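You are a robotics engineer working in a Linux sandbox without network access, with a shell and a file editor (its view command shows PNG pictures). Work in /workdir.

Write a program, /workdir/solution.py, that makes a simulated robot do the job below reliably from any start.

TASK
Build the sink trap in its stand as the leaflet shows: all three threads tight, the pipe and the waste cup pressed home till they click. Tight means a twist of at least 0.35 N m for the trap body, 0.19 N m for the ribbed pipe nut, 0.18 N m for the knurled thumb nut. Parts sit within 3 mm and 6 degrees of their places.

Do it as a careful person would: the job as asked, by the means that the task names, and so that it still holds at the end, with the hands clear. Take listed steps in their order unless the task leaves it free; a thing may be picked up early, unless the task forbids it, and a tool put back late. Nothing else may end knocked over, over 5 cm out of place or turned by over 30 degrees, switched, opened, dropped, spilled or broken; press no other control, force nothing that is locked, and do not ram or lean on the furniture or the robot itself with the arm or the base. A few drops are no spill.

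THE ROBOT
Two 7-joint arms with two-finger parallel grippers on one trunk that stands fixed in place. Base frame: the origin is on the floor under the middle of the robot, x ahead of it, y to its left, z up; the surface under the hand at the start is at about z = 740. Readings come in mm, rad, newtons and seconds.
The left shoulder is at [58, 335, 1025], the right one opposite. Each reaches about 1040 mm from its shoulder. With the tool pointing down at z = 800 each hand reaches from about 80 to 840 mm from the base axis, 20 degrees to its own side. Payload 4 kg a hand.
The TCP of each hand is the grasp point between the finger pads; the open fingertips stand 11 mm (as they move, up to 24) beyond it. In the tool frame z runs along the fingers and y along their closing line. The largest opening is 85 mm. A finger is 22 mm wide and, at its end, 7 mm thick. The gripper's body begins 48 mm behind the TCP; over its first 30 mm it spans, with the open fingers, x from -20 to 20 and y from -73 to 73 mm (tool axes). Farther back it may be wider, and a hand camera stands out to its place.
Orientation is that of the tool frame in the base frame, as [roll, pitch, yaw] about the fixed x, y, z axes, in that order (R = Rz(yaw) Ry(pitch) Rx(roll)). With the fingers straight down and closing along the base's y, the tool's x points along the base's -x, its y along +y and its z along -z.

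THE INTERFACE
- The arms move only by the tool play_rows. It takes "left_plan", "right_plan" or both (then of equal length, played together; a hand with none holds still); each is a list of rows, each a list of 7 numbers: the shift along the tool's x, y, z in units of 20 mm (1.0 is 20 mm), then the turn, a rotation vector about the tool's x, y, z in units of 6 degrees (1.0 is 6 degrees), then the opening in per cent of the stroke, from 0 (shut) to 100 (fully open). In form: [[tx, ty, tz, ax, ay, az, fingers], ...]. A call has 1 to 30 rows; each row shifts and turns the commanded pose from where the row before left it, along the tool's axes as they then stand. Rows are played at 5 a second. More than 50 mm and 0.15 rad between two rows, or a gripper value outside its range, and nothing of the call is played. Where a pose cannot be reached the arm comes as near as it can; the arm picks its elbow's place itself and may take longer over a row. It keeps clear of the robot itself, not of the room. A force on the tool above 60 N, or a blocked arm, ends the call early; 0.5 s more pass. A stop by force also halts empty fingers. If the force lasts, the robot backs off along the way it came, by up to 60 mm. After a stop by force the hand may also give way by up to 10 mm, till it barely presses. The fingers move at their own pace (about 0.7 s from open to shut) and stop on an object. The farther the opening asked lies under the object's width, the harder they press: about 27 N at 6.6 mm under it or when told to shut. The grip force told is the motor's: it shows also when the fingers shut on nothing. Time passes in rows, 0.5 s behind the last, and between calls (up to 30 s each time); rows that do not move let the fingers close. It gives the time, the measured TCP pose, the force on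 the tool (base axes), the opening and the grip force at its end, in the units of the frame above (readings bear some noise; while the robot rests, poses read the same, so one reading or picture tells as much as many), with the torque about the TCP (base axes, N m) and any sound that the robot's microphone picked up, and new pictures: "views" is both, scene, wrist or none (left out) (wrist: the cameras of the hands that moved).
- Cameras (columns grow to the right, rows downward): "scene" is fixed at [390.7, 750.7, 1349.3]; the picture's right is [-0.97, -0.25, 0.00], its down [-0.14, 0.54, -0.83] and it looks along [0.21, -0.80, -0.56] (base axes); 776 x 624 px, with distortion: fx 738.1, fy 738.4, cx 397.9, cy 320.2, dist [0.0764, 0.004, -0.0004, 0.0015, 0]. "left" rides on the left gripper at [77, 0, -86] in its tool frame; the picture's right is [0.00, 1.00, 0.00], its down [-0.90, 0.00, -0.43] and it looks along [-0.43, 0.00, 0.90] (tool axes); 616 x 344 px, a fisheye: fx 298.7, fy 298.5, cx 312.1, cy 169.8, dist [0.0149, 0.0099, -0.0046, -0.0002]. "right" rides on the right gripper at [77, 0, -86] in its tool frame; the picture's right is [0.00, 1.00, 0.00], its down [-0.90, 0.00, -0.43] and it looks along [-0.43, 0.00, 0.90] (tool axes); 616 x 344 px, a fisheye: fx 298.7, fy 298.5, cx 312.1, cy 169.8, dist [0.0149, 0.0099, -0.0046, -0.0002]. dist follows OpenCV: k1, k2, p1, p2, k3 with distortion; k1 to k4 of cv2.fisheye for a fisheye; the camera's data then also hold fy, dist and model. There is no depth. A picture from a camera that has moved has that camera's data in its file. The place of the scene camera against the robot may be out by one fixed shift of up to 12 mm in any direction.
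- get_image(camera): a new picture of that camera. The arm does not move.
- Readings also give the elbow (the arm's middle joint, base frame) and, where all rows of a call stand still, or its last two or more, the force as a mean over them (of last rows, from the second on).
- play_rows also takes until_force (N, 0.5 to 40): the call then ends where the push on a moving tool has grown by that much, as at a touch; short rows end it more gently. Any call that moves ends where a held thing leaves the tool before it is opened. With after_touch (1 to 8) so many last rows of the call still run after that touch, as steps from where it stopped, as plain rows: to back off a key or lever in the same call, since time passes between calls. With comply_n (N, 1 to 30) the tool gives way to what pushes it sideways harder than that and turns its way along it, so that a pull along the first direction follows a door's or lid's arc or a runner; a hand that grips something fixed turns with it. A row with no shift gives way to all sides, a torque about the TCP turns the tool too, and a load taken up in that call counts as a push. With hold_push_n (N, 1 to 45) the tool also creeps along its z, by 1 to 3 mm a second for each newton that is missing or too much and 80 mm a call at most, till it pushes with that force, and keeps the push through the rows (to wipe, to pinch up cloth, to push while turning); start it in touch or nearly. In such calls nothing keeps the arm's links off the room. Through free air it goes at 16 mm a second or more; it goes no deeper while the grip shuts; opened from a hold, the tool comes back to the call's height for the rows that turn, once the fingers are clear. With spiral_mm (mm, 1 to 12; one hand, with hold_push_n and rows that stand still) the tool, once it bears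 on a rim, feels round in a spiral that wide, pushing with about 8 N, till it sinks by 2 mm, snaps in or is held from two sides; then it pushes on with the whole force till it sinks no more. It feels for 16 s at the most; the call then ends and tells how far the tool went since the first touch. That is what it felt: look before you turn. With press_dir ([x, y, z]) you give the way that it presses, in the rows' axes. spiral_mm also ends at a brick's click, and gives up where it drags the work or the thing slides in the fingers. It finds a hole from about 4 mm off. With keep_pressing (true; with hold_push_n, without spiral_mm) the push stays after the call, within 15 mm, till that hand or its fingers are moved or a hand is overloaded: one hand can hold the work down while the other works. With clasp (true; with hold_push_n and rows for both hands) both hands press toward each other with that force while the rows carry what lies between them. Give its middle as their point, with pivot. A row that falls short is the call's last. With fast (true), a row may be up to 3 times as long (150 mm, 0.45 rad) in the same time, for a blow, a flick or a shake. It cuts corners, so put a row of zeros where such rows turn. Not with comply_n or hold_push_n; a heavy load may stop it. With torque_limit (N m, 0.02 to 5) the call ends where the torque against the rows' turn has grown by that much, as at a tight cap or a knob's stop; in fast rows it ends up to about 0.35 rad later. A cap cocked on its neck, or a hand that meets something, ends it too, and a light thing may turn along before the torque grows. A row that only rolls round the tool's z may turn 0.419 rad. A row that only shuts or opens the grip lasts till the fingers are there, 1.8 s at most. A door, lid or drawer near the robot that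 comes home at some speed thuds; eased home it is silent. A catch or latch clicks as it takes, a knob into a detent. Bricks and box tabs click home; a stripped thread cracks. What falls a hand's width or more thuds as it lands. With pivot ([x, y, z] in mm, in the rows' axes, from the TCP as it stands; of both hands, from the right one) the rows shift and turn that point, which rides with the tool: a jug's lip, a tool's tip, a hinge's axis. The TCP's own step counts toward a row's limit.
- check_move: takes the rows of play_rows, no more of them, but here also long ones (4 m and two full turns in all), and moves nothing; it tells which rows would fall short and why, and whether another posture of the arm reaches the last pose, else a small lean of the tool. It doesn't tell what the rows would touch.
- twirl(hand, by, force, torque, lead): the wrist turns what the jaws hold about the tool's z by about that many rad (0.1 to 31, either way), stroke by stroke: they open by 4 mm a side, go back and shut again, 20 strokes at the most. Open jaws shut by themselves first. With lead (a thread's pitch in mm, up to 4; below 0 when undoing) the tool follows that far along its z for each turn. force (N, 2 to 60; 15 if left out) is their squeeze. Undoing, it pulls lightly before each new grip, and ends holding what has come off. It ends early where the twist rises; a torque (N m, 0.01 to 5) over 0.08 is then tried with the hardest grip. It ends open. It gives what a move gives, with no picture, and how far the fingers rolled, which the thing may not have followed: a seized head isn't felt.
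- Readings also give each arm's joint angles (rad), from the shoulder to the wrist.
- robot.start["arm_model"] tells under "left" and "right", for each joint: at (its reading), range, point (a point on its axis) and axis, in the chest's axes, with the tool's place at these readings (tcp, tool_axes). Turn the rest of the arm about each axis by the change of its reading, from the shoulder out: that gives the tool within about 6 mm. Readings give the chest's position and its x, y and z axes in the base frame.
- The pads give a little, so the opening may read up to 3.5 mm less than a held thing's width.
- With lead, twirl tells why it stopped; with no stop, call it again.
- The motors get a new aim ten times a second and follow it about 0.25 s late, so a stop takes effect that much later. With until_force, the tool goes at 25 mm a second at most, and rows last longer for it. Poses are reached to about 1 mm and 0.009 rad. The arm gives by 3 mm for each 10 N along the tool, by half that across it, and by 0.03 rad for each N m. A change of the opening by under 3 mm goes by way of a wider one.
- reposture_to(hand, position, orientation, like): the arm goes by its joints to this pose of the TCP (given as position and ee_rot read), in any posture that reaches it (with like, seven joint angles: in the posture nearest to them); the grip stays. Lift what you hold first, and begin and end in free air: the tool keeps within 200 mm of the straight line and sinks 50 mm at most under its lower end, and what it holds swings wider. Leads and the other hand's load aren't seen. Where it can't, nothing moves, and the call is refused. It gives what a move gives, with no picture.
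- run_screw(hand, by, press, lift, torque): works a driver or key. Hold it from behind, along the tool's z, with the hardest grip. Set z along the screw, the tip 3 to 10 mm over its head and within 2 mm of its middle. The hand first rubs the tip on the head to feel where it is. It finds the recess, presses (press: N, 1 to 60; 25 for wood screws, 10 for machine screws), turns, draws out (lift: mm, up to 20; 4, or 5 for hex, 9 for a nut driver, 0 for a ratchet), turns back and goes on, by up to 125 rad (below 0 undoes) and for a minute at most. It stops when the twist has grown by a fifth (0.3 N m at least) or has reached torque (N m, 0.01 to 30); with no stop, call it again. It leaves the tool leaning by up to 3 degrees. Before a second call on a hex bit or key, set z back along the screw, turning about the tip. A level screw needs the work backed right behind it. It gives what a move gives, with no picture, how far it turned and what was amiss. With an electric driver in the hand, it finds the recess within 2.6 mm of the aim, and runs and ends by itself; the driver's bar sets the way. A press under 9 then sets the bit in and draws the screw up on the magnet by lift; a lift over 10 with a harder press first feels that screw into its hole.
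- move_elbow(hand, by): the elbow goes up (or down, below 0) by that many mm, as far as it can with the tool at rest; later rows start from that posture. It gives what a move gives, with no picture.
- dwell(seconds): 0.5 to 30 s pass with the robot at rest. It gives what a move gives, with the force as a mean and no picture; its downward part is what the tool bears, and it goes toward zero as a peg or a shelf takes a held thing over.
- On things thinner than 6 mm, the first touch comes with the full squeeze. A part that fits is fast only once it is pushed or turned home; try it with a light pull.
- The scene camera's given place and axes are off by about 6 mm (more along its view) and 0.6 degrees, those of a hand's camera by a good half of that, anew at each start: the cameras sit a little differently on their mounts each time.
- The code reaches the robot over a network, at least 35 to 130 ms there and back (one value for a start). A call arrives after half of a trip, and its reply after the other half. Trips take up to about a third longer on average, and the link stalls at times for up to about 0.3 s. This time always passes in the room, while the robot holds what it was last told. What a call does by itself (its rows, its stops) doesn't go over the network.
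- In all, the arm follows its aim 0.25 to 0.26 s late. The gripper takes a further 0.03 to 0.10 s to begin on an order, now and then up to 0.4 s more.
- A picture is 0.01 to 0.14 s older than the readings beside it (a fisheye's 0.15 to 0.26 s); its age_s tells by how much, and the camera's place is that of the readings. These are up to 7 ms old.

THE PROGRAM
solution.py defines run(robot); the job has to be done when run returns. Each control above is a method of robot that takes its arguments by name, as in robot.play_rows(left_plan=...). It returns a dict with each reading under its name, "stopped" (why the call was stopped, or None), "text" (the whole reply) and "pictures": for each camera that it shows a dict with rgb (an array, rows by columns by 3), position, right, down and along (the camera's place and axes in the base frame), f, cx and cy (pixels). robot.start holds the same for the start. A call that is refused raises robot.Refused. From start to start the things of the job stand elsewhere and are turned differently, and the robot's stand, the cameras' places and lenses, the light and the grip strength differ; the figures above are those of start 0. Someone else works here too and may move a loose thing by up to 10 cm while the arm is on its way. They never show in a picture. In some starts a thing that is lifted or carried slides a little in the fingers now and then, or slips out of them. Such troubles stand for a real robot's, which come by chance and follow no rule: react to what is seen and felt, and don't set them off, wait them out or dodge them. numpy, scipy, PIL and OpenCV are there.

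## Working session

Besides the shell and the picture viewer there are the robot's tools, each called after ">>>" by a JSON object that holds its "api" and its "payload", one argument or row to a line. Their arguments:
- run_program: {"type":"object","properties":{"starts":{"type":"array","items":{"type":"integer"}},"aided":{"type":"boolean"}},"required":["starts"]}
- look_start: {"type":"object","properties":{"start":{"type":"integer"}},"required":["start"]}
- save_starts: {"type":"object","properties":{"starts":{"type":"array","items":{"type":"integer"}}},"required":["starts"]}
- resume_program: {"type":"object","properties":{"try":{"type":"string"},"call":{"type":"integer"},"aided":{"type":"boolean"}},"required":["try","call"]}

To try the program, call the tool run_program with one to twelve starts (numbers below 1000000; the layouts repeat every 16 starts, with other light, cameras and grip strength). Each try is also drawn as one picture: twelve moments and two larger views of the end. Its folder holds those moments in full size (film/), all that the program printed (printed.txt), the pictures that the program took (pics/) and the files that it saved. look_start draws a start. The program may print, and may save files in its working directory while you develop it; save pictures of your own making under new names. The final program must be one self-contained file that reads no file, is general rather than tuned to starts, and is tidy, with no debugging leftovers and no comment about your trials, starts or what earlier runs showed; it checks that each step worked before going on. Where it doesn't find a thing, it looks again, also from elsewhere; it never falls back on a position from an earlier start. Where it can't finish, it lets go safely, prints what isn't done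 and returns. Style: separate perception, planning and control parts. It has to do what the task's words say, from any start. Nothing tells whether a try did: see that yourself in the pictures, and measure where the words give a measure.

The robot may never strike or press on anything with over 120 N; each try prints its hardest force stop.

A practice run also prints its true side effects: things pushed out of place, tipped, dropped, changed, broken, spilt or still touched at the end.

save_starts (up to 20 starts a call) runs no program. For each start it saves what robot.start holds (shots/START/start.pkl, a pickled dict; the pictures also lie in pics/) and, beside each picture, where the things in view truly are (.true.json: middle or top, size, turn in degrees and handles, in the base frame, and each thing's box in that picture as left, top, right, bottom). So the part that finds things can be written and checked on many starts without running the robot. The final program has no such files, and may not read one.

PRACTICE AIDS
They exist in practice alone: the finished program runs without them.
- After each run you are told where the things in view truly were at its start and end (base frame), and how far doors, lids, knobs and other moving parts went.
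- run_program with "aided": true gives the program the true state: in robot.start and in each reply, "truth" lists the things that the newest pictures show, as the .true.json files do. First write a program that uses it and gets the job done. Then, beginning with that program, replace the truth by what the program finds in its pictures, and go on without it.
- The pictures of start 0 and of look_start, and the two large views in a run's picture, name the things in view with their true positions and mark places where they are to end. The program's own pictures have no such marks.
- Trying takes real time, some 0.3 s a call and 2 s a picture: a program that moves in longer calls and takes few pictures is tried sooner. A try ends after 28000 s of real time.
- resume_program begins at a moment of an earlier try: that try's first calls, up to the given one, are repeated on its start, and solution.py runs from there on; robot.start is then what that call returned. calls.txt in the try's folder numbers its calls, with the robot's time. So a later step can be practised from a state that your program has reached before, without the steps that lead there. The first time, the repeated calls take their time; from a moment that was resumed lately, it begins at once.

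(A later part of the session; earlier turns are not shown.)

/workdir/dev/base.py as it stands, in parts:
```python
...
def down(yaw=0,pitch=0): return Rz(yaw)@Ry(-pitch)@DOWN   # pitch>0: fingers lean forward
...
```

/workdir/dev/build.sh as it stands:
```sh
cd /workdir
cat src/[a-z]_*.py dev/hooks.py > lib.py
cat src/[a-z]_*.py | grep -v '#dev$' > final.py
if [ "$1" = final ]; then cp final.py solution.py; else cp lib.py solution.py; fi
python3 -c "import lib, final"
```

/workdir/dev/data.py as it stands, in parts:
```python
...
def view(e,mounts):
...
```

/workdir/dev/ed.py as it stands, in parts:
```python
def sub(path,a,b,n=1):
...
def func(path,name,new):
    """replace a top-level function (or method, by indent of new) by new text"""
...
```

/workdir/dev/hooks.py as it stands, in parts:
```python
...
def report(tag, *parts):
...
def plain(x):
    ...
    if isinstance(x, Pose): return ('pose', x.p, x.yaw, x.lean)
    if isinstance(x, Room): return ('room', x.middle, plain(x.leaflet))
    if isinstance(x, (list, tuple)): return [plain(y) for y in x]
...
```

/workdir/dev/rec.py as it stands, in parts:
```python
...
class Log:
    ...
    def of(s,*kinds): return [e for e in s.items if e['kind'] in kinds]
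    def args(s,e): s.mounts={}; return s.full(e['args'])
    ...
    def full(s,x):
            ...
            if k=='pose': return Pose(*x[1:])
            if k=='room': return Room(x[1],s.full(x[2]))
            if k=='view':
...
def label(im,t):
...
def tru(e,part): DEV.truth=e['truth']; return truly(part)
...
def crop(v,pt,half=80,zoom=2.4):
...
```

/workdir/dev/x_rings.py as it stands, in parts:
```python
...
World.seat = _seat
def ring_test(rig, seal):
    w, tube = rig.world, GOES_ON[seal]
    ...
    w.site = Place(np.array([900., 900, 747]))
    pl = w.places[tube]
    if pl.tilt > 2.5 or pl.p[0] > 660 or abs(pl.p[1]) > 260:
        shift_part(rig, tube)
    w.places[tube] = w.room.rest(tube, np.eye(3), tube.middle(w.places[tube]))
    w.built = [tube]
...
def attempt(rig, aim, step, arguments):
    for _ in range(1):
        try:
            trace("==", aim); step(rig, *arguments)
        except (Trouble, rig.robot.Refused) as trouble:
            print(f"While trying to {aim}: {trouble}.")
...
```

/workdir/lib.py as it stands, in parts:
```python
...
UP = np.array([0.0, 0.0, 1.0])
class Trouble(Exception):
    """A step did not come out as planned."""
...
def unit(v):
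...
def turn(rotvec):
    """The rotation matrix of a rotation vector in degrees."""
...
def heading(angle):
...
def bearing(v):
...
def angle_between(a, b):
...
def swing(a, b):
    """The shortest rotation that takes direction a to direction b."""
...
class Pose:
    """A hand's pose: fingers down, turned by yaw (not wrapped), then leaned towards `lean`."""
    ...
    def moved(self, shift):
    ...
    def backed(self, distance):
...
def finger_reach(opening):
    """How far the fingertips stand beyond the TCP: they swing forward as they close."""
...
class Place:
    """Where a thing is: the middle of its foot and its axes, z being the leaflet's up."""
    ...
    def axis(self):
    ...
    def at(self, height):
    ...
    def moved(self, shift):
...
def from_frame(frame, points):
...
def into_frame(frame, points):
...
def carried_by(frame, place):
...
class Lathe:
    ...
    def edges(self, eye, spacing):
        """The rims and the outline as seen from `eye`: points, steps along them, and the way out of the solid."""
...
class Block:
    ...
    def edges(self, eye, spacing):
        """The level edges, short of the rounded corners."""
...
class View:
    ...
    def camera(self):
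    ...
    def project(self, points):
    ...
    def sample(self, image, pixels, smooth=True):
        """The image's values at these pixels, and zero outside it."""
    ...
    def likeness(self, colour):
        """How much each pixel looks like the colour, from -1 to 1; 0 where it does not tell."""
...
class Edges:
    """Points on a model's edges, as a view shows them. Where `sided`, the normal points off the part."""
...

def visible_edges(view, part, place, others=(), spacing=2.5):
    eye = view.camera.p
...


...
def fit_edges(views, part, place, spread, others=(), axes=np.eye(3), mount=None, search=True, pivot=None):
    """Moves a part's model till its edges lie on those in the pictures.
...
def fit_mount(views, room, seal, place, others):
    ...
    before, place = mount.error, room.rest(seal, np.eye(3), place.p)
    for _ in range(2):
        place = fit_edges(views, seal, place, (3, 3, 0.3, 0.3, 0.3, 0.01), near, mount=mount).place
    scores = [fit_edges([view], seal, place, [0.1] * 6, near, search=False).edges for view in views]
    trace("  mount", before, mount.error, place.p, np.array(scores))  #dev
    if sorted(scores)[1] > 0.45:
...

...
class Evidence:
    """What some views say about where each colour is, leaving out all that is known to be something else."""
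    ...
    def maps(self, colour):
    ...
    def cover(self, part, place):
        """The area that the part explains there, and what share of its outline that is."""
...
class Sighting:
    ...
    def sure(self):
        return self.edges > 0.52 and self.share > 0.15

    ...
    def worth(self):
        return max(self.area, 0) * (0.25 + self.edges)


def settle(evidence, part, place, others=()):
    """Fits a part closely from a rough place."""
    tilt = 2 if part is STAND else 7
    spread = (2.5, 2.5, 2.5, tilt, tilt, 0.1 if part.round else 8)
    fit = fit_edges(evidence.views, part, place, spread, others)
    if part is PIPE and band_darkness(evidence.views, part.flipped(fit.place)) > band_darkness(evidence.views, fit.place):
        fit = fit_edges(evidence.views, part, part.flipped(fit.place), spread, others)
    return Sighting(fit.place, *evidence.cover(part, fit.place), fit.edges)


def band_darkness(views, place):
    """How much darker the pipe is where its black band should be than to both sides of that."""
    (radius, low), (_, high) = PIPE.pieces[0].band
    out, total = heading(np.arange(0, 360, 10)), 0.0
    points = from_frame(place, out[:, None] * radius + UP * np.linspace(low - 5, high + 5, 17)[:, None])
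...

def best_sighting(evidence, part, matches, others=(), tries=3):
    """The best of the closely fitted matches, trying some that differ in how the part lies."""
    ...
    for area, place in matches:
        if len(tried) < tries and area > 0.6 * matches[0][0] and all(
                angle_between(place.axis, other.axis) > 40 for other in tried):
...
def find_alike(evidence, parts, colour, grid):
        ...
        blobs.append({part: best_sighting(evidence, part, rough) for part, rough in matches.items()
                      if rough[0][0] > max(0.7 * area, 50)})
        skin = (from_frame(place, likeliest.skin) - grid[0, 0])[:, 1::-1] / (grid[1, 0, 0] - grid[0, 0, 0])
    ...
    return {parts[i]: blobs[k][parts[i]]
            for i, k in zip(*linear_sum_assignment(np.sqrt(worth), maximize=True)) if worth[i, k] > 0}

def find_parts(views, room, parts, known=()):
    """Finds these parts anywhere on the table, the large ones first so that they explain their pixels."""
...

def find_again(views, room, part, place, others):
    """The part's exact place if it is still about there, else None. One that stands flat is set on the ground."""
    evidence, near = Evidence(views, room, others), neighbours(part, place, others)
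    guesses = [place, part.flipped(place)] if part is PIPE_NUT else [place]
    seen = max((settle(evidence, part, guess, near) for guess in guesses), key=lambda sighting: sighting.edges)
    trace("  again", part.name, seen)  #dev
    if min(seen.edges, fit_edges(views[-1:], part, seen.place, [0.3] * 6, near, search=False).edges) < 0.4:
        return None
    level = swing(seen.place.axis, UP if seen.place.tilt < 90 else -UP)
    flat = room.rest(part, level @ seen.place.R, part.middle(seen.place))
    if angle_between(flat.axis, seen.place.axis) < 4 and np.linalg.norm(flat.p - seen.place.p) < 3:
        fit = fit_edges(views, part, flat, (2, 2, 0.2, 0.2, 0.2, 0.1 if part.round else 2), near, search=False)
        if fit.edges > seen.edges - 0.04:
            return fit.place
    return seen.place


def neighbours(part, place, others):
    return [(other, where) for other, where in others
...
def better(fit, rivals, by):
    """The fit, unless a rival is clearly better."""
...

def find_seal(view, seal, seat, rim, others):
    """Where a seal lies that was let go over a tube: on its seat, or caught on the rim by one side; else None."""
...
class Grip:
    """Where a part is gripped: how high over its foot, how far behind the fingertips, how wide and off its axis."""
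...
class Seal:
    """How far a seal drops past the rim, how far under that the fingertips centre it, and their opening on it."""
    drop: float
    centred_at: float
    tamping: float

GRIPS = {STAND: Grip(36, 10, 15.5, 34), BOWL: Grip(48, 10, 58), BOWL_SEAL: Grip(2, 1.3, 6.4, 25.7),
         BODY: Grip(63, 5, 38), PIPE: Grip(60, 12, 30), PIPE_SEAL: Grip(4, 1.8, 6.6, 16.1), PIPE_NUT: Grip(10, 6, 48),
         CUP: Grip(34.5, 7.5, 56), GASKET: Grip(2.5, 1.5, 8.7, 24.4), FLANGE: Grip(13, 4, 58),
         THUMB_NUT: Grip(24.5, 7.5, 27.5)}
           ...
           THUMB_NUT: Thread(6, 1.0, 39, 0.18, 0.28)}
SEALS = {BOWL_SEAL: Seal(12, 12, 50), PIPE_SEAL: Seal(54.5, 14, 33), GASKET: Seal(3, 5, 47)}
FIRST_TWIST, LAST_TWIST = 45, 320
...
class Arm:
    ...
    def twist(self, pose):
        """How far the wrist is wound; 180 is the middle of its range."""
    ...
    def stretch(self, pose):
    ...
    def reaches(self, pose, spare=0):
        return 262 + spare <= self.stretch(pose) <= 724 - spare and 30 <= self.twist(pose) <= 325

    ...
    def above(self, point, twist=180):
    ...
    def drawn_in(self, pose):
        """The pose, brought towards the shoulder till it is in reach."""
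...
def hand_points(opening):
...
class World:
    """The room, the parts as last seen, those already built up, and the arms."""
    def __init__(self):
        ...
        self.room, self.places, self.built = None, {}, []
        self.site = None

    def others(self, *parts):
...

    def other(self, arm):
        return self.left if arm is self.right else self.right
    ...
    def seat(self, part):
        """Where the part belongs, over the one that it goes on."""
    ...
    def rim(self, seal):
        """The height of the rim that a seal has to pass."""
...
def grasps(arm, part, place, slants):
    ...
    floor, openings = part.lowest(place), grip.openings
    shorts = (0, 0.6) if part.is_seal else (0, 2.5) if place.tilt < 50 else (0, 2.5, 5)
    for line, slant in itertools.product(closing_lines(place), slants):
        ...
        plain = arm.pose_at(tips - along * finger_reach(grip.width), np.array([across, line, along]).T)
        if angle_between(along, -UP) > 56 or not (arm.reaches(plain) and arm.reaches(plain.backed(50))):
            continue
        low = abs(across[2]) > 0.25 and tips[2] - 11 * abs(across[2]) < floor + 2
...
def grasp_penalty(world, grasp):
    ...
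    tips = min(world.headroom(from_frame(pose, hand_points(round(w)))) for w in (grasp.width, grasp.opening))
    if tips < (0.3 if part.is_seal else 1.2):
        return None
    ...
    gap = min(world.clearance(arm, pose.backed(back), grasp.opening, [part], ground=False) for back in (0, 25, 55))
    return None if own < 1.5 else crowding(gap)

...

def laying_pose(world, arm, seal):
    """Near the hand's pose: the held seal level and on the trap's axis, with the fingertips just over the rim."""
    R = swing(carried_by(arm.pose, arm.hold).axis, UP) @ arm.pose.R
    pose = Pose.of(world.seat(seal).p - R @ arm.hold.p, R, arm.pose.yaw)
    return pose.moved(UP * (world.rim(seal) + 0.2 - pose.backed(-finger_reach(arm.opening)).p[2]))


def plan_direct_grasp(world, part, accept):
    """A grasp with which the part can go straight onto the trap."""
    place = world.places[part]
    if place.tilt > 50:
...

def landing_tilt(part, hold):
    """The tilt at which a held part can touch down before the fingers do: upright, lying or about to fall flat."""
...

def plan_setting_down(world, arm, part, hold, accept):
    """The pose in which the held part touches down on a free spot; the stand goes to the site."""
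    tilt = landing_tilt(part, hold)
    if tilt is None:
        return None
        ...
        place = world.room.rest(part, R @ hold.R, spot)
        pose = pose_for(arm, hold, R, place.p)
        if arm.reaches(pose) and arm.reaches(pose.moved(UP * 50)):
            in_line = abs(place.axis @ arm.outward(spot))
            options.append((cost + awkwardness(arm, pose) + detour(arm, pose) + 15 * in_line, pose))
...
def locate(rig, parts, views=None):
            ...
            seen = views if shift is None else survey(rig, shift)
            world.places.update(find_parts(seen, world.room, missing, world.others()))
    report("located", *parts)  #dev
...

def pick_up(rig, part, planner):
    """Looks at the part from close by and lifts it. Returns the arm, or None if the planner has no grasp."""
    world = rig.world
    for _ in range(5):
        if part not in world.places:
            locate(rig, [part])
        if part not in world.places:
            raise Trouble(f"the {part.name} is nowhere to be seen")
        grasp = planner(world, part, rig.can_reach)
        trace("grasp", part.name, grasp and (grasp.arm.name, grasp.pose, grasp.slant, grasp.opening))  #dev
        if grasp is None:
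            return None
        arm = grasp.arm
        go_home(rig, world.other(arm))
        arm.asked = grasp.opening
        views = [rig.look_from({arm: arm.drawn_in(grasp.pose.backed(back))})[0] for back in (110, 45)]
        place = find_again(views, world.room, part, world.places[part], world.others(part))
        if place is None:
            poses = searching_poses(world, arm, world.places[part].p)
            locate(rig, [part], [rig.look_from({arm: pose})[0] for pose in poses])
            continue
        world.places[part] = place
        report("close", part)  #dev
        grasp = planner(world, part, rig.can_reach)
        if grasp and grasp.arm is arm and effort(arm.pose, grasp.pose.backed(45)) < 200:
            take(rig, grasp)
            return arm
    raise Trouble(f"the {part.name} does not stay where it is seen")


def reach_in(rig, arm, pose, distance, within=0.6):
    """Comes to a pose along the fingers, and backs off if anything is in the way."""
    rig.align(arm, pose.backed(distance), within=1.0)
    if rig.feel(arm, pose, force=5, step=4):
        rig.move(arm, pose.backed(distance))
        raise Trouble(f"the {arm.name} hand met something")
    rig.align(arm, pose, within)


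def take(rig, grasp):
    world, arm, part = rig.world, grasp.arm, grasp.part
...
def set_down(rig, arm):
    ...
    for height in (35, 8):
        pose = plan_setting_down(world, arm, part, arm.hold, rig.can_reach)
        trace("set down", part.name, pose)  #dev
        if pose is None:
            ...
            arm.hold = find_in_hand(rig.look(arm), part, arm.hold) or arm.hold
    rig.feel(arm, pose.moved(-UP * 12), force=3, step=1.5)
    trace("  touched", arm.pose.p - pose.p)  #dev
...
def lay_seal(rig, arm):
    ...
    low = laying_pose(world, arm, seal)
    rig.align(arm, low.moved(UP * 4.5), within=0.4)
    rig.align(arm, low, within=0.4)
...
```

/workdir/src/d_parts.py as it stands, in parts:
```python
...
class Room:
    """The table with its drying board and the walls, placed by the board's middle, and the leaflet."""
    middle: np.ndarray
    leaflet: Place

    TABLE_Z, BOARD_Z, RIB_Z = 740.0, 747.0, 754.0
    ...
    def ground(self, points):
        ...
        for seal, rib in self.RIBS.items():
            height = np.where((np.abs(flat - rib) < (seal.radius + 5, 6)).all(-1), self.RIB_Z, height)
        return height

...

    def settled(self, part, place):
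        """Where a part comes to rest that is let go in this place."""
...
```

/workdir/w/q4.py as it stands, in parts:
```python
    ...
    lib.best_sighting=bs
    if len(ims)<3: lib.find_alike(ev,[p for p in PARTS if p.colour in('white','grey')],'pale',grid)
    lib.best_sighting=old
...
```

```bash
cd /workdir && python3 - <<'E'
import sys; sys.path.insert(0,'dev')
from ed import *
# ---- room: stand base as ground, leaning
sub('d','''    """The table with its drying board and the walls, placed by the board's middle, and the leaflet."""
    middle: np.ndarray
    leaflet: Place
''','''    """The table with its drying board and the walls, placed by the board's middle; the leaflet; a stand's plate."""
    middle: np.ndarray
    leaflet: Place
    stand: Place = None
''')
sub('d','''(seal.radius + 5, 6)).all(-1), self.RIB_Z, height)
''','''(seal.radius + 6, 7.5)).all(-1), self.RIB_Z, height)
        if self.stand:
            plate = STAND.pieces[1]
            over = (np.abs(into_frame(self.stand, points)[..., :2]) < plate.half[:2]).all(-1)
            height = np.where(over, self.stand.p[2] + 2 * plate.half[2], height)
''')
sub('d','''    def settled(self, part, place):''','''    def levelled(self, part, place):
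        """The part set flat on the ground, on the end that is lower."""
        level = swing(place.axis, UP if place.tilt < 90 else -UP)
        return self.rest(part, level @ place.R, part.middle(place))

    def leaning(self, part, place):
        """The part tipped off a step that runs under it, if there is one."""
        level = self.levelled(part, place)
        heights = self.ground(from_frame(level, part.skin))
        if np.ptp(heights) == 0:
            return None
        tipped = [self.rest(part, turn(heading(way) * tilt) @ level.R, part.middle(level))
                  for way in range(0, 360, 15) for tilt in range(6, 31, 2)]
        return min(tipped, key=lambda other: part.middle(other)[2])

    def settled(self, part, place):''')
# ---- sightings
sub('f','''        return self.edges > 0.52 and self.share > 0.15''','''        return self.edges > 0.52 and self.share > 0.15 or self.edges > 0.44 and self.share > 0.45''')
sub('f','''        return max(self.area, 0) * (0.25 + self.edges)''','''        return max(self.area, 0) ** 0.25 * self.edges''')
func('f','settle','''
def settle(evidence, part, place, others=()):
    """Fits a part closely from a rough place. If it stands and fits poorly, it may be level or lean off a step."""
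    views, room, tilt = evidence.views, evidence.room, 2 if part is STAND else 7
    spread = (2.5, 2.5, 2.5, tilt, tilt, 0.1 if part.round else 8)
    fit = fit_edges(views, part, place, spread, others)
    if 0.3 < fit.edges < 0.62 and abs(fit.place.axis[2]) > 0.85:
        guesses = room.levelled(part, fit.place), room.leaning(part, fit.place)
        fit = better(fit, [fit_edges(views, part, guess, np.multiply(spread, (1, 1, 0.6, 0.4, 0.4, 1)), others)
                           for guess in guesses if guess], by=0)
    if part is PIPE and band_darkness(views, part.flipped(fit.place)) > band_darkness(views, fit.place):
        fit = fit_edges(views, part, part.flipped(fit.place), spread, others)
    return Sighting(fit.place, *evidence.cover(part, fit.place), fit.edges)
''')
sub('f','''        if len(tried) < tries and area > 0.6 * matches[0][0] and all(''','''        if len(tried) < tries and area > 0.5 * matches[0][0] and all(''')
sub('f','max(0.7 * area, 50)','max(0.5 * area, 50)')
sub('f','linear_sum_assignment(np.sqrt(worth), maximize=True)','linear_sum_assignment(worth, maximize=True)')
func('f','find_again','''
def find_again(views, room, part, place, others):
    """The part's exact place if it is still about there, else None. One that stands flat is set on the ground."""
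    evidence, near = Evidence(views, room, others), neighbours(part, place, others)
    guesses = [place]
    if part in (PIPE_NUT, THUMB_NUT) and abs(place.axis[2]) > 0.85:
        guesses.append(part.flipped(place))
    seen = max((settle(evidence, part, guess, near) for guess in guesses), key=lambda sighting: sighting.edges)
    trace("  again", part.name, seen)  #dev
    if min(seen.edges, fit_edges(views[-1:], part, seen.place, [0.3] * 6, near, search=False).edges) < 0.4:
        return None
    flat = room.levelled(part, seen.place)
    if angle_between(flat.axis, seen.place.axis) < 4 and np.linalg.norm(flat.p - seen.place.p) < 3:
        fit = fit_edges(views, part, flat, (2, 2, 0.2, 0.2, 0.2, 0.1 if part.round else 2), near, search=False)
        if fit.edges > seen.edges - 0.04:
            return fit.place
    return seen.place
''')
E
sh dev/build.sh; OMP_NUM_THREADS=1 python3 w/q3.py
```

```text
034_start16 39s minedge 0.65
034_start17 45s minedge 0.67
034_start18 39s minedge 0.59
034_start19 41s minedge 0.55
034_start20 46s minedge 0.47 | thumb nut  err 2 tilt 5/0 e0.51 s0.55
034_start21 43s minedge 0.64 | waste cup  err 1 tilt 5/0 e0.65 s0.67
034_start23 44s minedge 0.59 | thumb nut  err 1 tilt 74/78 e0.72 s0.30
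034_start24 38s minedge 0.61 | waste cup  err 3 tilt 5/0 e0.61 s0.70
034_start25 43s minedge 0.65
034_start27 39s minedge 0.65
034_start29 34s minedge 0.23 | bowl UNSURE err 526 tilt 13/0 e0.23 s0.66
034_start30 38s minedge 0.58 | waste cup  err 1 tilt 4/0 e0.58 s0.69
035_start33 35s minedge 0.42 | trap body UNSURE err 287 tilt 2/10 e0.42 s0.47 | waste cup  err 1 tilt 5/0 e0.51 s0.68
035_start35 40s minedge 0.49
035_start36 39s minedge 0.54 | bowl seal None | thumb nut  err 2 tilt 4/0 e0.69 s0.69
035_start37 37s minedge 0.60 | waste cup  err 0 tilt 6/0 e0.62 s0.70
035_start38 41s minedge 0.64
035_start39 42s minedge 0.67 | thumb nut  err 1 tilt 73/78 e0.73 s0.28
035_start41 41s minedge 0.51
035_start42 46s minedge 0.67
035_start43 41s minedge 0.65
035_start44 41s minedge 0.61
035_start45 37s minedge 0.22 | bowl UNSURE err 514 tilt 97/0 e0.22 s0.69
035_start47 44s minedge 0.63
```

```bash
cd /workdir && sed -i 's/if len(ims)<3: //; s/; print(.   .,part.name,.rough %.0f.%matches\[0\]\[0\],r); return r/\n        if matches[0][0]>1000 and np.linalg.norm((r.place.p-true_middle(WHICH))[:2])<60: print("   ",part.name,[(int(a),int(p.tilt),int(p.yaw)) for a,p in matches[:6]],r)\n        return r/' w/q4.py && sed -i 's/^ims=\[\]/ims=[]; WHICH=part_named(sys.argv.pop(1))/; /^cv2.imwrite/d' w/q4.py && (OMP_NUM_THREADS=1 python3 w/q4.py "trap body" 035_start33 | cut -c1-220 & OMP_NUM_THREADS=1 python3 w/q4.py bowl 035_start45 | cut -c1-220; wait); cat > w/q7.py <<'E'
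import sys,os; sys.path[:0]=['/workdir/dev']
from rec import *
ims=[]
for run,part in (('035_start45',BOWL),('035_start36',BOWL_SEAL)):
    L=Log(run); e=L.of('find_parts')[0]
    views,room,parts,known=L.args(e)
    truth={}
    for x in L.items[::-1]:
        if x['call']<50: truth.update(x['truth'])
    DEV.truth=truth; m=true_middle(part); ev=Evidence(views,room,[])
    for v,mp in zip(views,ev.maps(part.colour)):
        px=v.project(m)
        if (px>0).all() and (px<v.size).all():
            im=crop(v,m,50,1.5); rgb=v.rgb; v.rgb=cv2.cvtColor(np.uint8((mp+1)*127),cv2.COLOR_GRAY2RGB); ims+=[label(im,run[4:]),crop(v,m,50,1.5)]; v.rgb=rgb
while len(ims)%8: ims.append(ims[0]*0)
cv2.imwrite('w/o.png',np.vstack([np.hstack(ims[i:i+8]) for i in range(0,len(ims),8)])[...,::-1])
E
python3 w/q7.py
```

```text
035_start45 {'bowl': 'T(355 122 z740-802 t0 y161)', 'trap body': 'T(543 214 z747-815 t0 y86)', 'inlet pipe': 'T(614 351 z747-825 t0 y-24)', 'pipe nut': 'T(605 -111 z747-766 t0 y156)', 'waste cup': 'T(424 -75 z740-788 t0 
    waste cup [(6531, 0, 0), (6154, 72, 119), (6006, 72, 144), (5908, 72, -48), (5860, 72, -24), (5855, 72, -72)] L([352.5 134.2 745.4] t13.8 y1) a7801 s0.71 e0.51
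    waste flange [(5907, 45, -72), (5796, 45, -48), (5704, 45, -96), (5385, 45, -24), (5247, 45, -120), (4851, 45, 0)] L([351.2 136.6 750.2] t38.4 y-72) a5781 s0.60 e0.47
    trap body [(1006, 90, -123), (939, 90, -99), (872, 0, 150), (872, 0, 119), (869, 0, -59), (864, 0, -30)] L([345.5 138.1 774.5] t93.8 y172) a-3466 s-0.31 e0.26
035_start33 {'bowl': 'T(649 457 z747-809 t0 y-68)', 'trap body': 'T(484 224 z735-819 t10 y156)', 'inlet pipe': 'T(740 303 z747-825 t0 y-132)', 'pipe nut': 'T(416 60 z740-759 t0 y8)', 'waste cup': 'T(773 -163 z747-795 t0 
    bowl [(14626, 90, 0), (14422, 180, 180), (14294, 0, 0), (14285, 90, -48), (14276, 90, -167), (14260, 90, 168)] L([478.9 223.7 803.8] t168.0 y180) a12938 s0.65 e0.52
    trap body [(16310, 90, -75), (15838, 90, -99), (15766, 180, 150), (15442, 90, 116), (15237, 90, -51), (15181, 180, 180)] L([480.6 225.2 808.1] t173.7 y155) a14879 s0.65 e0.36
    inlet pipe [(10811, 90, 168), (10781, 90, -24), (10393, 90, 0), (10112, 90, 144), (9601, 90, -167), (9212, 90, -48)] L([511.9 211.7 766.7] t96.7 y140) a9873 s0.67 e0.27
    waste cup [(12434, 0, 0), (12090, 180, 180), (11533, 72, -96), (11462, 72, -72), (11287, 72, -48), (11241, 72, -120)] L([482.4 222.5 788.1] t168.8 y179) a10659 s0.68 e0.44
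    waste flange [(10986, 45, -72), (10722, 45, -96), (10718, 45, -48), (10160, 0, 0), (10111, 45, -24), (9967, 45, -120)] L([487.7 225.7 743.3] t7.8 y0) a10895 s0.67 e0.41
```

View /workdir/w/o.png

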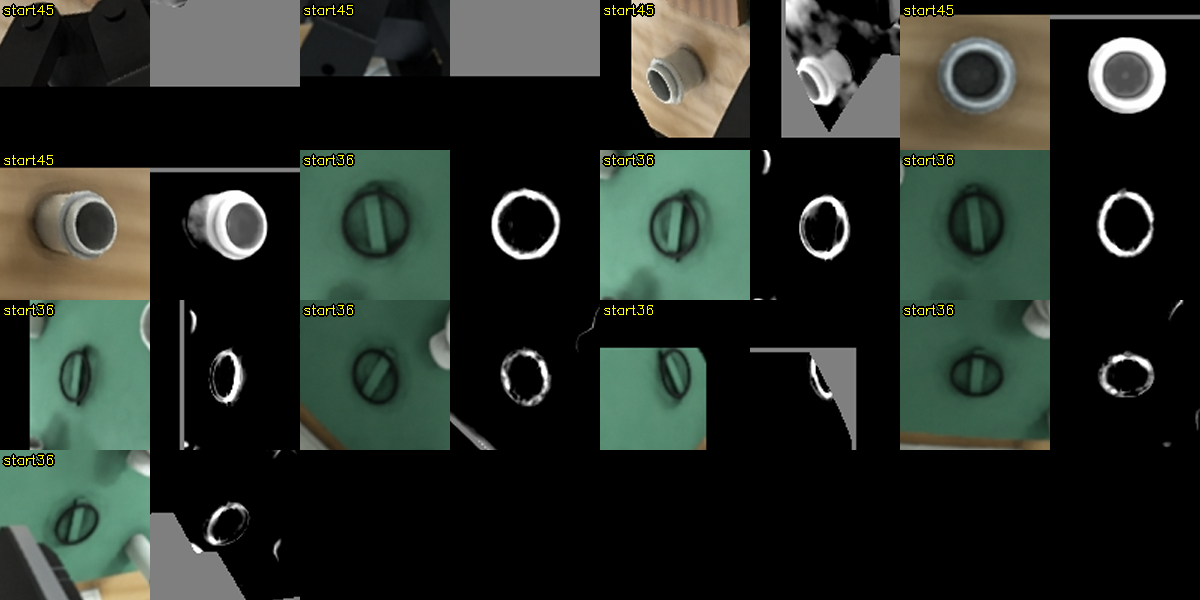

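```bash
cd /workdir && python3 - <<'E'
import sys; sys.path.insert(0,'dev')
from ed import *
func('f','best_sighting','''
def best_sighting(evidence, part, matches):
    """The best of the closely fitted matches: an upright one, and two more that differ in how the part lies."""
    tried = [next(place for _, place in matches if place.tilt < 1)]
    for area, place in matches:
        if len(tried) < 3 and area > 0.5 * matches[0][0] and all(
                angle_between(place.axis, other.axis) > 40 for other in tried):
            tried.append(place)
    return max((settle(evidence, part, place) for place in tried), key=lambda sighting: sighting.worth)
''')
func('f','find_seal','''
def shows_ring(view, seal, place, others):
    """From -1 to 1: whether the seal's colour is there, where it would be in sight."""
    middle = seal.pieces[0].profile.mean(0)
    points = from_frame(place, heading(np.arange(0, 360, 6)) * middle[0] + UP * middle[1])
    pixels = view.project(points[in_sight(view, points, others)])
    return view.sample(view.likeness(seal.colour), pixels).mean() if len(pixels) > 5 else 0.0


def find_seal(view, seal, seat, rim, others):
    """Where a seal lies that was let go over a tube: on its seat, or caught on the rim by one side; else None."""
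    rise = min((rim - seat.p[2]) / 2, 0.28 * seal.radius)
    tilt = np.degrees(np.arcsin(rise / seal.radius))
    guesses = [Place(seat.p + heading(low) * 2 + UP * (rim - rise - seat.p[2]), turn(heading(low + 90) * tilt))
               for low in np.arange(0, 360, 60)]
    seated, *caught = (fit_edges([view], seal, guess, (1.5, 1.5, 1.5, 3, 3, 0.1), others) for guess in [seat, *guesses])
    fit = better(seated, caught, by=0.04)
    trace("  seal", seal.name, "seated %.2f" % seated.edges, seated.place.p - seat.p, "t%.1f" % seated.place.tilt, "best %.2f" % fit.edges, fit.place.p - seat.p, "t%.1f" % fit.place.tilt, "colour %.2f" % shows_ring(view, seal, fit.place, others))  #dev
    return fit.place if fit.edges > 0.5 and shows_ring(view, seal, fit.place, others) > 0 else None
''')
func('e','visible_edges','''
def in_sight(view, points, things):
    """Which of the points the view shows, with none of these things before them."""
    keep = view.sample(view.usable, view.project(points), smooth=False) > 0
    steps = np.geomspace(0.8, 110, 45)[:, None]
    for thing, where in things:
        sight = points[keep, None] + steps * unit(view.camera.p - points[keep])[:, None]
        keep[keep] = thing.distance(where, sight).min(1, initial=1) > -0.2
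    return keep


def visible_edges(view, part, place, others=(), spacing=2.5):
    found = [piece.edges(into_frame(place, view.camera.p), spacing) for piece in part.pieces]
    points, along, out = (np.vstack(column) @ place.R.T for column in zip(*found))
    keep = in_sight(view, points + place.p, [(part, place), *others])
    points = points[keep] + place.p
    pixels = view.project(points)
    along = (view.project(points + along[keep] / 10) - pixels) * 10
    normals = unit(along)[:, ::-1] * [1, -1]
    outward = ((view.project(points + out[keep] / 10) - pixels) * normals).sum(1)
    return Edges(points, pixels, normals * np.where(outward < 0, -1, 1)[:, None], outward != 0,
                 np.minimum(np.linalg.norm(along, axis=1) / 3, 1))
''')
# ---- rings
sub('g','''    """How far a seal drops past the rim, how far under that the fingertips centre it, and their opening on it."""
    drop: float
''','''    """How far a seal drops past its tube's rim, and the degrees by which its free side dips as it is laid.

    Should it catch: how far under the rim the fingertips centre it, and their opening to push it down.
    """
    drop: float
    dip: float
''')
sub('g','BOWL_SEAL: Grip(2, 1.3, 6.4, 25.7)','BOWL_SEAL: Grip(2, 3.8, 6.4, 25.7)')
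sub('g','PIPE_SEAL: Grip(4, 1.8, 6.6, 16.1)','PIPE_SEAL: Grip(3, 4.8, 6.8, 16.1)')
sub('g','GASKET: Grip(2.5, 1.5, 8.7, 24.4)','GASKET: Grip(2.2, 4, 8.4, 24.4)')
sub('g','SEALS = {BOWL_SEAL: Seal(12, 12, 50), PIPE_SEAL: Seal(54.5, 14, 33), GASKET: Seal(3, 5, 47)}','SEALS = {BOWL_SEAL: Seal(12, 8, 12, 50), PIPE_SEAL: Seal(54.5, 8, 14, 33), GASKET: Seal(3, 5, 5, 47)}')
sub('g','shorts = (0, 0.6) if part.is_seal','shorts = (0, 1.7, 2.4) if part.is_seal')
sub('g','if tips < (0.3 if part.is_seal else 1.2):','if tips < (-0.4 if part.is_seal else 1.2):')
func('g','laying_pose','''
def laying_pose(world, arm, seal):
    """Near the hand's pose: the held seal on the trap's axis, its free side dipped, the fingertips just over the rim."""
    now = carried_by(arm.pose, arm.hold)
    inward = UP * finger_reach(arm.opening) + (0, 8.5 * np.sign(arm.hold.p[1]), 0)
    free_side = heading(bearing(seal.middle(now) - from_frame(arm.pose, inward)))
    R = swing(now.axis, UP + free_side * np.tan(np.radians(SEALS[seal].dip))) @ arm.pose.R
    pose = Pose.of(world.seat(seal).p - R @ seal.middle(arm.hold), R, arm.pose.yaw)
    return pose.moved(UP * (world.rim(seal) + 0.3 - from_frame(pose, inward)[2]))
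''')
sub('i','rig.align(arm, low.moved(UP * 4.5), within=0.4)','rig.align(arm, low.moved(UP * 7.5), within=0.4)')
# ---- reach
sub('g','''        return 262 + spare <= self.stretch(pose) <= 724 - spare and 30 <= self.twist(pose) <= 325''','''        from_other_shoulder = np.linalg.norm(pose.backed(309.5).p - self.shoulder * (1, -1, 1))
        return (262 + spare <= self.stretch(pose) <= 724 - spare and 30 <= self.twist(pose) <= 325
                and from_other_shoulder > 190)''')
sub('g','''        if angle_between(along, -UP) > 56 or not (arm.reaches(plain) and arm.reaches(plain.backed(50))):
            continue''','''        if angle_between(along, -UP) > 56 or not all(
                arm.reaches(pose) for pose in (plain, plain.backed(50), arm.drawn_in(plain.backed(110)))):
            continue''')
sub('g','''    return None if own < 1.5 else crowding(gap)''','''    if own < 1.5 or crowding(gap) is None:
        return None
    return crowding(gap) + 40 * sum(effort(pose, failed) < 130 for failed in world.failed_grasps)''')
sub('g','''        self.site = None
''','''        self.site, self.failed_grasps = None, []
''')
sub('g','''    def other(self, arm):''','''    def surroundings(self):
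        """The room, with the stand's plate as a thing to lie on once it is set up."""
        return replace(self.room, stand=self.places[STAND]) if self.built else self.room

    def other(self, arm):''')
# ---- setting down
func('g','landing_tilt','''
def landing_tilt(part, hold, drop):
    """The tilt at which a held part is down, but for that drop, before the fingers are.

    That is upright, lying or about to fall flat.
    """
    lying = LYING.get(part, 90)
    for tilt in (0,) if angle_between(hold.axis, -UP) < 62 else (lying, lying + 12, lying + 24):
        R, = placing_turns(hold, tilt, [0])
        if (hand_points(round(GRIPS[part].width)) @ R[2]).min() + drop > (from_frame(hold, part.skin) @ R[2]).min() + 1:
            return tilt
    return None
''')
sub('g','''def plan_setting_down(world, arm, part, hold, accept):
    """The pose in which the held part touches down on a free spot; the stand goes to the site."""
    tilt = landing_tilt(part, hold)
''','''def plan_setting_down(world, arm, part, hold, accept, drop=0):
    """The pose in which the held part is down on a free spot, but for that drop; the stand goes to the site."""
    drop += 5 * part.is_seal
    tilt = landing_tilt(part, hold, drop)
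''')
sub('g','''        pose = pose_for(arm, hold, R, place.p)
        if arm.reaches(pose) and arm.reaches(pose.moved(UP * 50)):
            in_line''','''        pose = pose_for(arm, hold, R, place.p + UP * drop)
        if arm.reaches(pose) and arm.reaches(pose.moved(UP * 50)):
            in_line''')
sub('i','''        pose = plan_setting_down(world, arm, part, arm.hold, rig.can_reach)
''','''        plans = (plan_setting_down(world, arm, part, arm.hold, rig.can_reach, drop) for drop in (0, 6, 14))
        pose = next(filter(None, plans), None)
''')
sub('i','rig.feel(arm, pose.moved(-UP * 12), force=3, step=1.5)','rig.feel(arm, pose.moved(-UP * 16), force=3, step=1.5)')
sub('i','find_parts(seen, world.room, missing, world.others())','find_parts(seen, world.surroundings(), missing, world.others())')
func('i','pick_up','''
def pick_up(rig, part, planner):
    """Looks at the part from close by and lifts it. Returns the arm, or None if the planner has no grasp."""
    world = rig.world
    for _ in range(5):
        if part not in world.places:
            locate(rig, [part])
        if part not in world.places:
            raise Trouble(f"the {part.name} is nowhere to be seen")
        grasp = planner(world, part, rig.can_reach)
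        trace("grasp", part.name, grasp and (grasp.arm.name, grasp.pose, grasp.slant, grasp.opening))  #dev
        if grasp is None:
            return None
        arm = grasp.arm
        try:
            grasp = planner(world, part, rig.can_reach) if look_closely(rig, grasp) else None
            if grasp and grasp.arm is arm and effort(arm.pose, grasp.pose.backed(45)) < 200:
                take(rig, grasp)
                return arm
        except Trouble:
            world.failed_grasps += [grasp.pose] if grasp else []
            raise
    raise Trouble(f"the {part.name} does not stay where it is seen")


def look_closely(rig, grasp):
    """Looks at the part on the way to gripping it. Returns whether it is still there; if not, it is looked for."""
    world, arm, part = rig.world, grasp.arm, grasp.part
    go_home(rig, world.other(arm))
    arm.asked = grasp.opening
    views = [rig.look_from({arm: arm.drawn_in(grasp.pose.backed(back))})[0] for back in (110, 45)]
    place = find_again(views, world.surroundings(), part, world.places[part], world.others(part))
    if place is None:
        poses = searching_poses(world, arm, world.places[part].p)
        locate(rig, [part], [rig.look_from({arm: pose})[0] for pose in poses])
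        return False
    world.places[part] = place
    report("close", part)  #dev
    return True
''')
sub('dev/hooks.py',"if isinstance(x, Room): return ('room', x.middle, plain(x.leaflet))","if isinstance(x, Room): return ('room', x.middle, plain(x.leaflet), plain(x.stand))")
sub('dev/rec.py',"return Room(x[1],s.full(x[2]))","return Room(x[1],*map(s.full,x[2:]))")
E
sh dev/build.sh; cat > w/q8.py <<'E'
import sys,os,glob; sys.path[:0]=['/workdir/dev']
from rec import *
from multiprocessing import Pool
def one(run):
    L=Log(run); out=[]
    for e in L.of('find_seal')[:7]:
        a=L.args(e); lib.trace=lambda *x: out.append('%s %s %s %s %s | %s'%(run[4:],x[1],x[5],x[7],x[8],tru(e,a[1])))
        lib.find_seal(*a)
    return out
with Pool(2) as P:
    for o in P.imap(one,sys.argv[1:] or [os.path.basename(d) for d in sorted(glob.glob('runs/03[45]_*'))]):
        for l in o: print(l)
E
OMP_NUM_THREADS=1 python3 w/q8.py > w/q8.txt; awk '{for(i=1;i<NF;i++) if($i=="colour") print $(i+1), $0}' w/q8.txt | sort -n | cut -d' ' -f2- | head -42
```

```text
start16 sink gasket best 0.60 t3.2 colour -1.00 | T(593 107 z747-751 t180 y-151)
start29 pipe seal best 0.51 t0.6 colour -1.00 | T(535 69 z915-961 t56 y-58)
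start29 pipe seal best 0.46 t0.9 colour -0.89 | T(535 69 z914-961 t56 y-61)
start29 pipe seal best 0.49 t0.7 colour -0.62 | T(535 69 z915-961 t56 y-58)
start29 pipe seal best 0.38 t0.7 colour -0.50 | T(535 69 z914-961 t56 y-61)
start29 pipe seal best 0.37 t0.1 colour 0.19 | T(535 69 z914-961 t56 y-61)
start47 pipe seal best 0.54 t0.4 colour 0.26 | T(500 192 z747-753 t0 y-41)
start44 bowl seal best 0.79 t0.3 colour 0.35 | T(412 20 z790-794 t0 y0)
start30 bowl seal best 0.86 t1.9 colour 0.41 | T(528 1 z817-821 t0 y-107)
start20 pipe seal best 0.46 t18.3 colour 0.44 | T(561 -3 z923-956 t34 y-52)
start41 bowl seal best 0.92 t0.9 colour 0.52 | T(428 381 z790-794 t0 y-61)
start42 pipe seal best 0.58 t0.6 colour 0.53 | T(389 203 z740-746 t0 y14)
start19 bowl seal best 0.92 t0.9 colour 0.56 | T(396 -3 z810-814 t0 y-121)
start17 bowl seal best 0.93 t0.8 colour 0.59 | T(545 -1 z817-821 t0 y-136)
start20 bowl seal best 0.85 t1.7 colour 0.60 | T(561 0 z817-821 t0 y-105)
start21 bowl seal best 0.86 t1.3 colour 0.61 | T(425 44 z810-814 t0 y-86)
start16 bowl seal best 0.85 t1.3 colour 0.62 | T(561 1 z817-821 t0 y-105)
start27 bowl seal best 0.91 t1.0 colour 0.62 | T(525 17 z817-821 t0 y-108)
start20 pipe seal best 0.57 t17.1 colour 0.63 | T(561 -2 z928-951 t25 y-63)
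start23 bowl seal best 0.81 t1.1 colour 0.64 | T(428 -119 z810-814 t0 y-122)
start20 pipe seal best 0.61 t16.5 colour 0.65 | T(561 -2 z929-951 t25 y-63)
start18 bowl seal best 0.89 t1.0 colour 0.67 | T(559 -1 z817-821 t0 y-109)
start29 bowl seal best 0.91 t1.0 colour 0.69 | T(527 67 z817-821 t0 y-105)
start42 bowl seal best 0.93 t0.1 colour 0.69 | T(546 242 z797-801 t0 y17)
start37 bowl seal best 0.87 t1.0 colour 0.71 | T(451 -259 z790-794 t0 y-122)
start47 bowl seal best 0.92 t0.9 colour 0.71 | T(389 -121 z790-794 t0 y-119)
start39 bowl seal best 0.95 t0.5 colour 0.73 | T(670 318 z797-801 t0 y-58)
start25 bowl seal best 0.89 t1.2 colour 0.74 | T(560 -44 z817-821 t0 y-105)
start24 bowl seal best 0.88 t1.0 colour 0.75 | T(589 0 z817-821 t0 y-105)
start44 bowl seal best 0.89 t0.5 colour 0.77 | T(409 15 z790-794 t0 y2)
start16 bowl seal best 0.86 t12.8 colour 0.81 | T(561 1 z816-833 t12 y-106)
start18 pipe seal best 0.89 t0.7 colour 0.85 | T(559 0 z889-895 t0 y-68)
start19 pipe seal best 0.90 t0.4 colour 0.85 | T(395 -3 z882-888 t0 y-42)
start21 pipe seal best 0.90 t0.2 colour 0.86 | T(425 44 z882-888 t0 y-48)
start30 pipe seal best 0.84 t0.6 colour 0.86 | T(529 1 z889-895 t0 y-62)
start16 pipe seal best 0.85 t0.6 colour 0.87 | T(561 -1 z889-895 t0 y-62)
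start23 pipe seal best 0.85 t0.7 colour 0.88 | T(427 -120 z882-888 t0 y-70)
start24 bowl seal best 0.84 t14.3 colour 0.88 | T(587 -1 z814-839 t15 y-105)
start25 pipe seal best 0.87 t0.5 colour 0.88 | T(560 -44 z889-895 t0 y-59)
start27 pipe seal best 0.87 t0.3 colour 0.91 | T(526 17 z889-895 t0 y-67)
start20 pipe seal best 0.70 t23.5 colour 0.92 | T(561 -1 z928-951 t26 y-63)
start20 pipe seal best 0.73 t23.5 colour 0.96 | T(561 -2 z928-951 t25 y-62)
```

```bash
cd /workdir && python3 - <<'E'
import sys; sys.path.insert(0,'dev')
from ed import *
sub('dev/x_rings.py','''    pl = w.places[tube]
    if pl.tilt > 2.5 or pl.p[0] > 660 or abs(pl.p[1]) > 260:
        shift_part(rig, tube)
''','''    if tube not in w.places: locate(rig, [tube])
    for _ in range(2):
        pl = w.places[tube]
        if pl.tilt > 2.5 or not all(a.reaches(a.above(pl.at(130)), 15) for a in w.arms):
            shift_part(rig, tube)
''')
sub('dev/x_rings.py','def ring_test','''_free = free_spots
def free_spots(world, arm, part):
    grid = globals()['table_grid']
    globals()['table_grid'] = lambda *a: grid((350, -200), (620, 201), 20.0, 800)
    try: return _free(world, arm, part)
    finally: globals()['table_grid'] = grid
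World.surroundings = lambda s: s.room
def ring_test''')
sub('dev/x_rings.py','''    for _ in range(1):
        try:
            trace("==", aim); step(rig, *arguments)
''','''    for _ in range(2):
        try:
            trace("==", aim); empty_hands(rig); step(rig, *arguments); break
''')
E
cat lib.py dev/x_rings.py > solution.py; python3 -c "import solution"; cat dev/fake.py | head -40
```

```text
"""kinematic dry run: planner + job logic with true places"""
import sys,time,pickle,glob,json; sys.path[:0]=['/workdir','/workdir/dev','/workdir/w']
import lib; from lib import *
from lay import layout
def true_places(s):
    T=layout(s); B=np.array(T['pipe seal']['centre'][:2])-[90,-150]
    if 'green drying board' in T: B=np.array(T['green drying board']['centre'][:2])
    room=Room(B,Place(np.array([B[0]+185,B[1],740.]),turn([0,-60,0]))); P={}
    for part,n in TRUE_NAMES.items():
        if n not in T: print('not in truth',n); t=dict(centre=[500,-450,760],yaw=0,tilt=0)
        else: t=T[n]
        c=np.array(t['centre'],float)
        if part is BODY: c=c-heading(t['yaw'])*10.5
        R=turn(UP*t['yaw'])@turn([0,t['tilt'],0])
        if 2<t['tilt']<30: R=turn([0,-t['tilt'],0])@turn(UP*t['yaw'])
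        P[part]=room.rest(part,R,c)
    return room,P
class Fake:
    class Refused(Exception): pass
    def __init__(s,n):
        s.t=0; s.pose={a.name:a.home for a in World().arms}; s.op={'left':85,'right':85}; s.start=s.reply(); s.turned={}
    def reply(s,stopped=None,text=''):
        r=dict(time=s.t,stopped=stopped,text=text)
        for a in World().arms if not hasattr(s,'arms') else s.arms:
            P=s.pose[a.name]; h=a.name
            r.update({h+'_position':P.p,h+'_ee_rot':Rotation.from_matrix(P.R).as_euler('xyz'),h+'_opening':s.op[h],h+'_joint angles':[0]*6+[np.radians(180-a.twist(P))],h+'_elbow':a.shoulder+UP*420,h+'_force':[0,0,0],h+'_moment':[0,0,0],h+'_finger_force':0})
        return r
    def play_rows(s,**k):
        w=DEV.rig.world; s.arms=w.arms; text=''; stopped=None
        for a in w.arms:
            rows=k.get(a.name+'_plan')
            if not rows: continue
            n=len(rows); assert n<=30
            for r in rows:
                P=s.pose[a.name]; r=np.array(r); ang=np.linalg.norm(r[3:6])*6
                assert np.linalg.norm(r[:3])<=2.5 and (ang<8.59 or np.linalg.norm(r[3:5])<1e-6 and ang<24),r
                Q=Pose.of(P.p+P.R@r[:3]*20,P.R@turn(r[3:6]*6),P.yaw)
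                if k.get('until_force') and a.part and a.part in GOES_ON and GOES_ON[a.part] in w.built and np.linalg.norm((w.seat(a.part).p-carried_by(Q,a.hold).p)[:2])<8:
                    if carried_by(Q,a.hold).p[2]<w.seat(a.part).p[2]+(THREADS[a.part].travel if a.part in THREADS else 0)-1: stopped='asked'; text='heard: snap'; break
                s.pose[a.name]=Q
```

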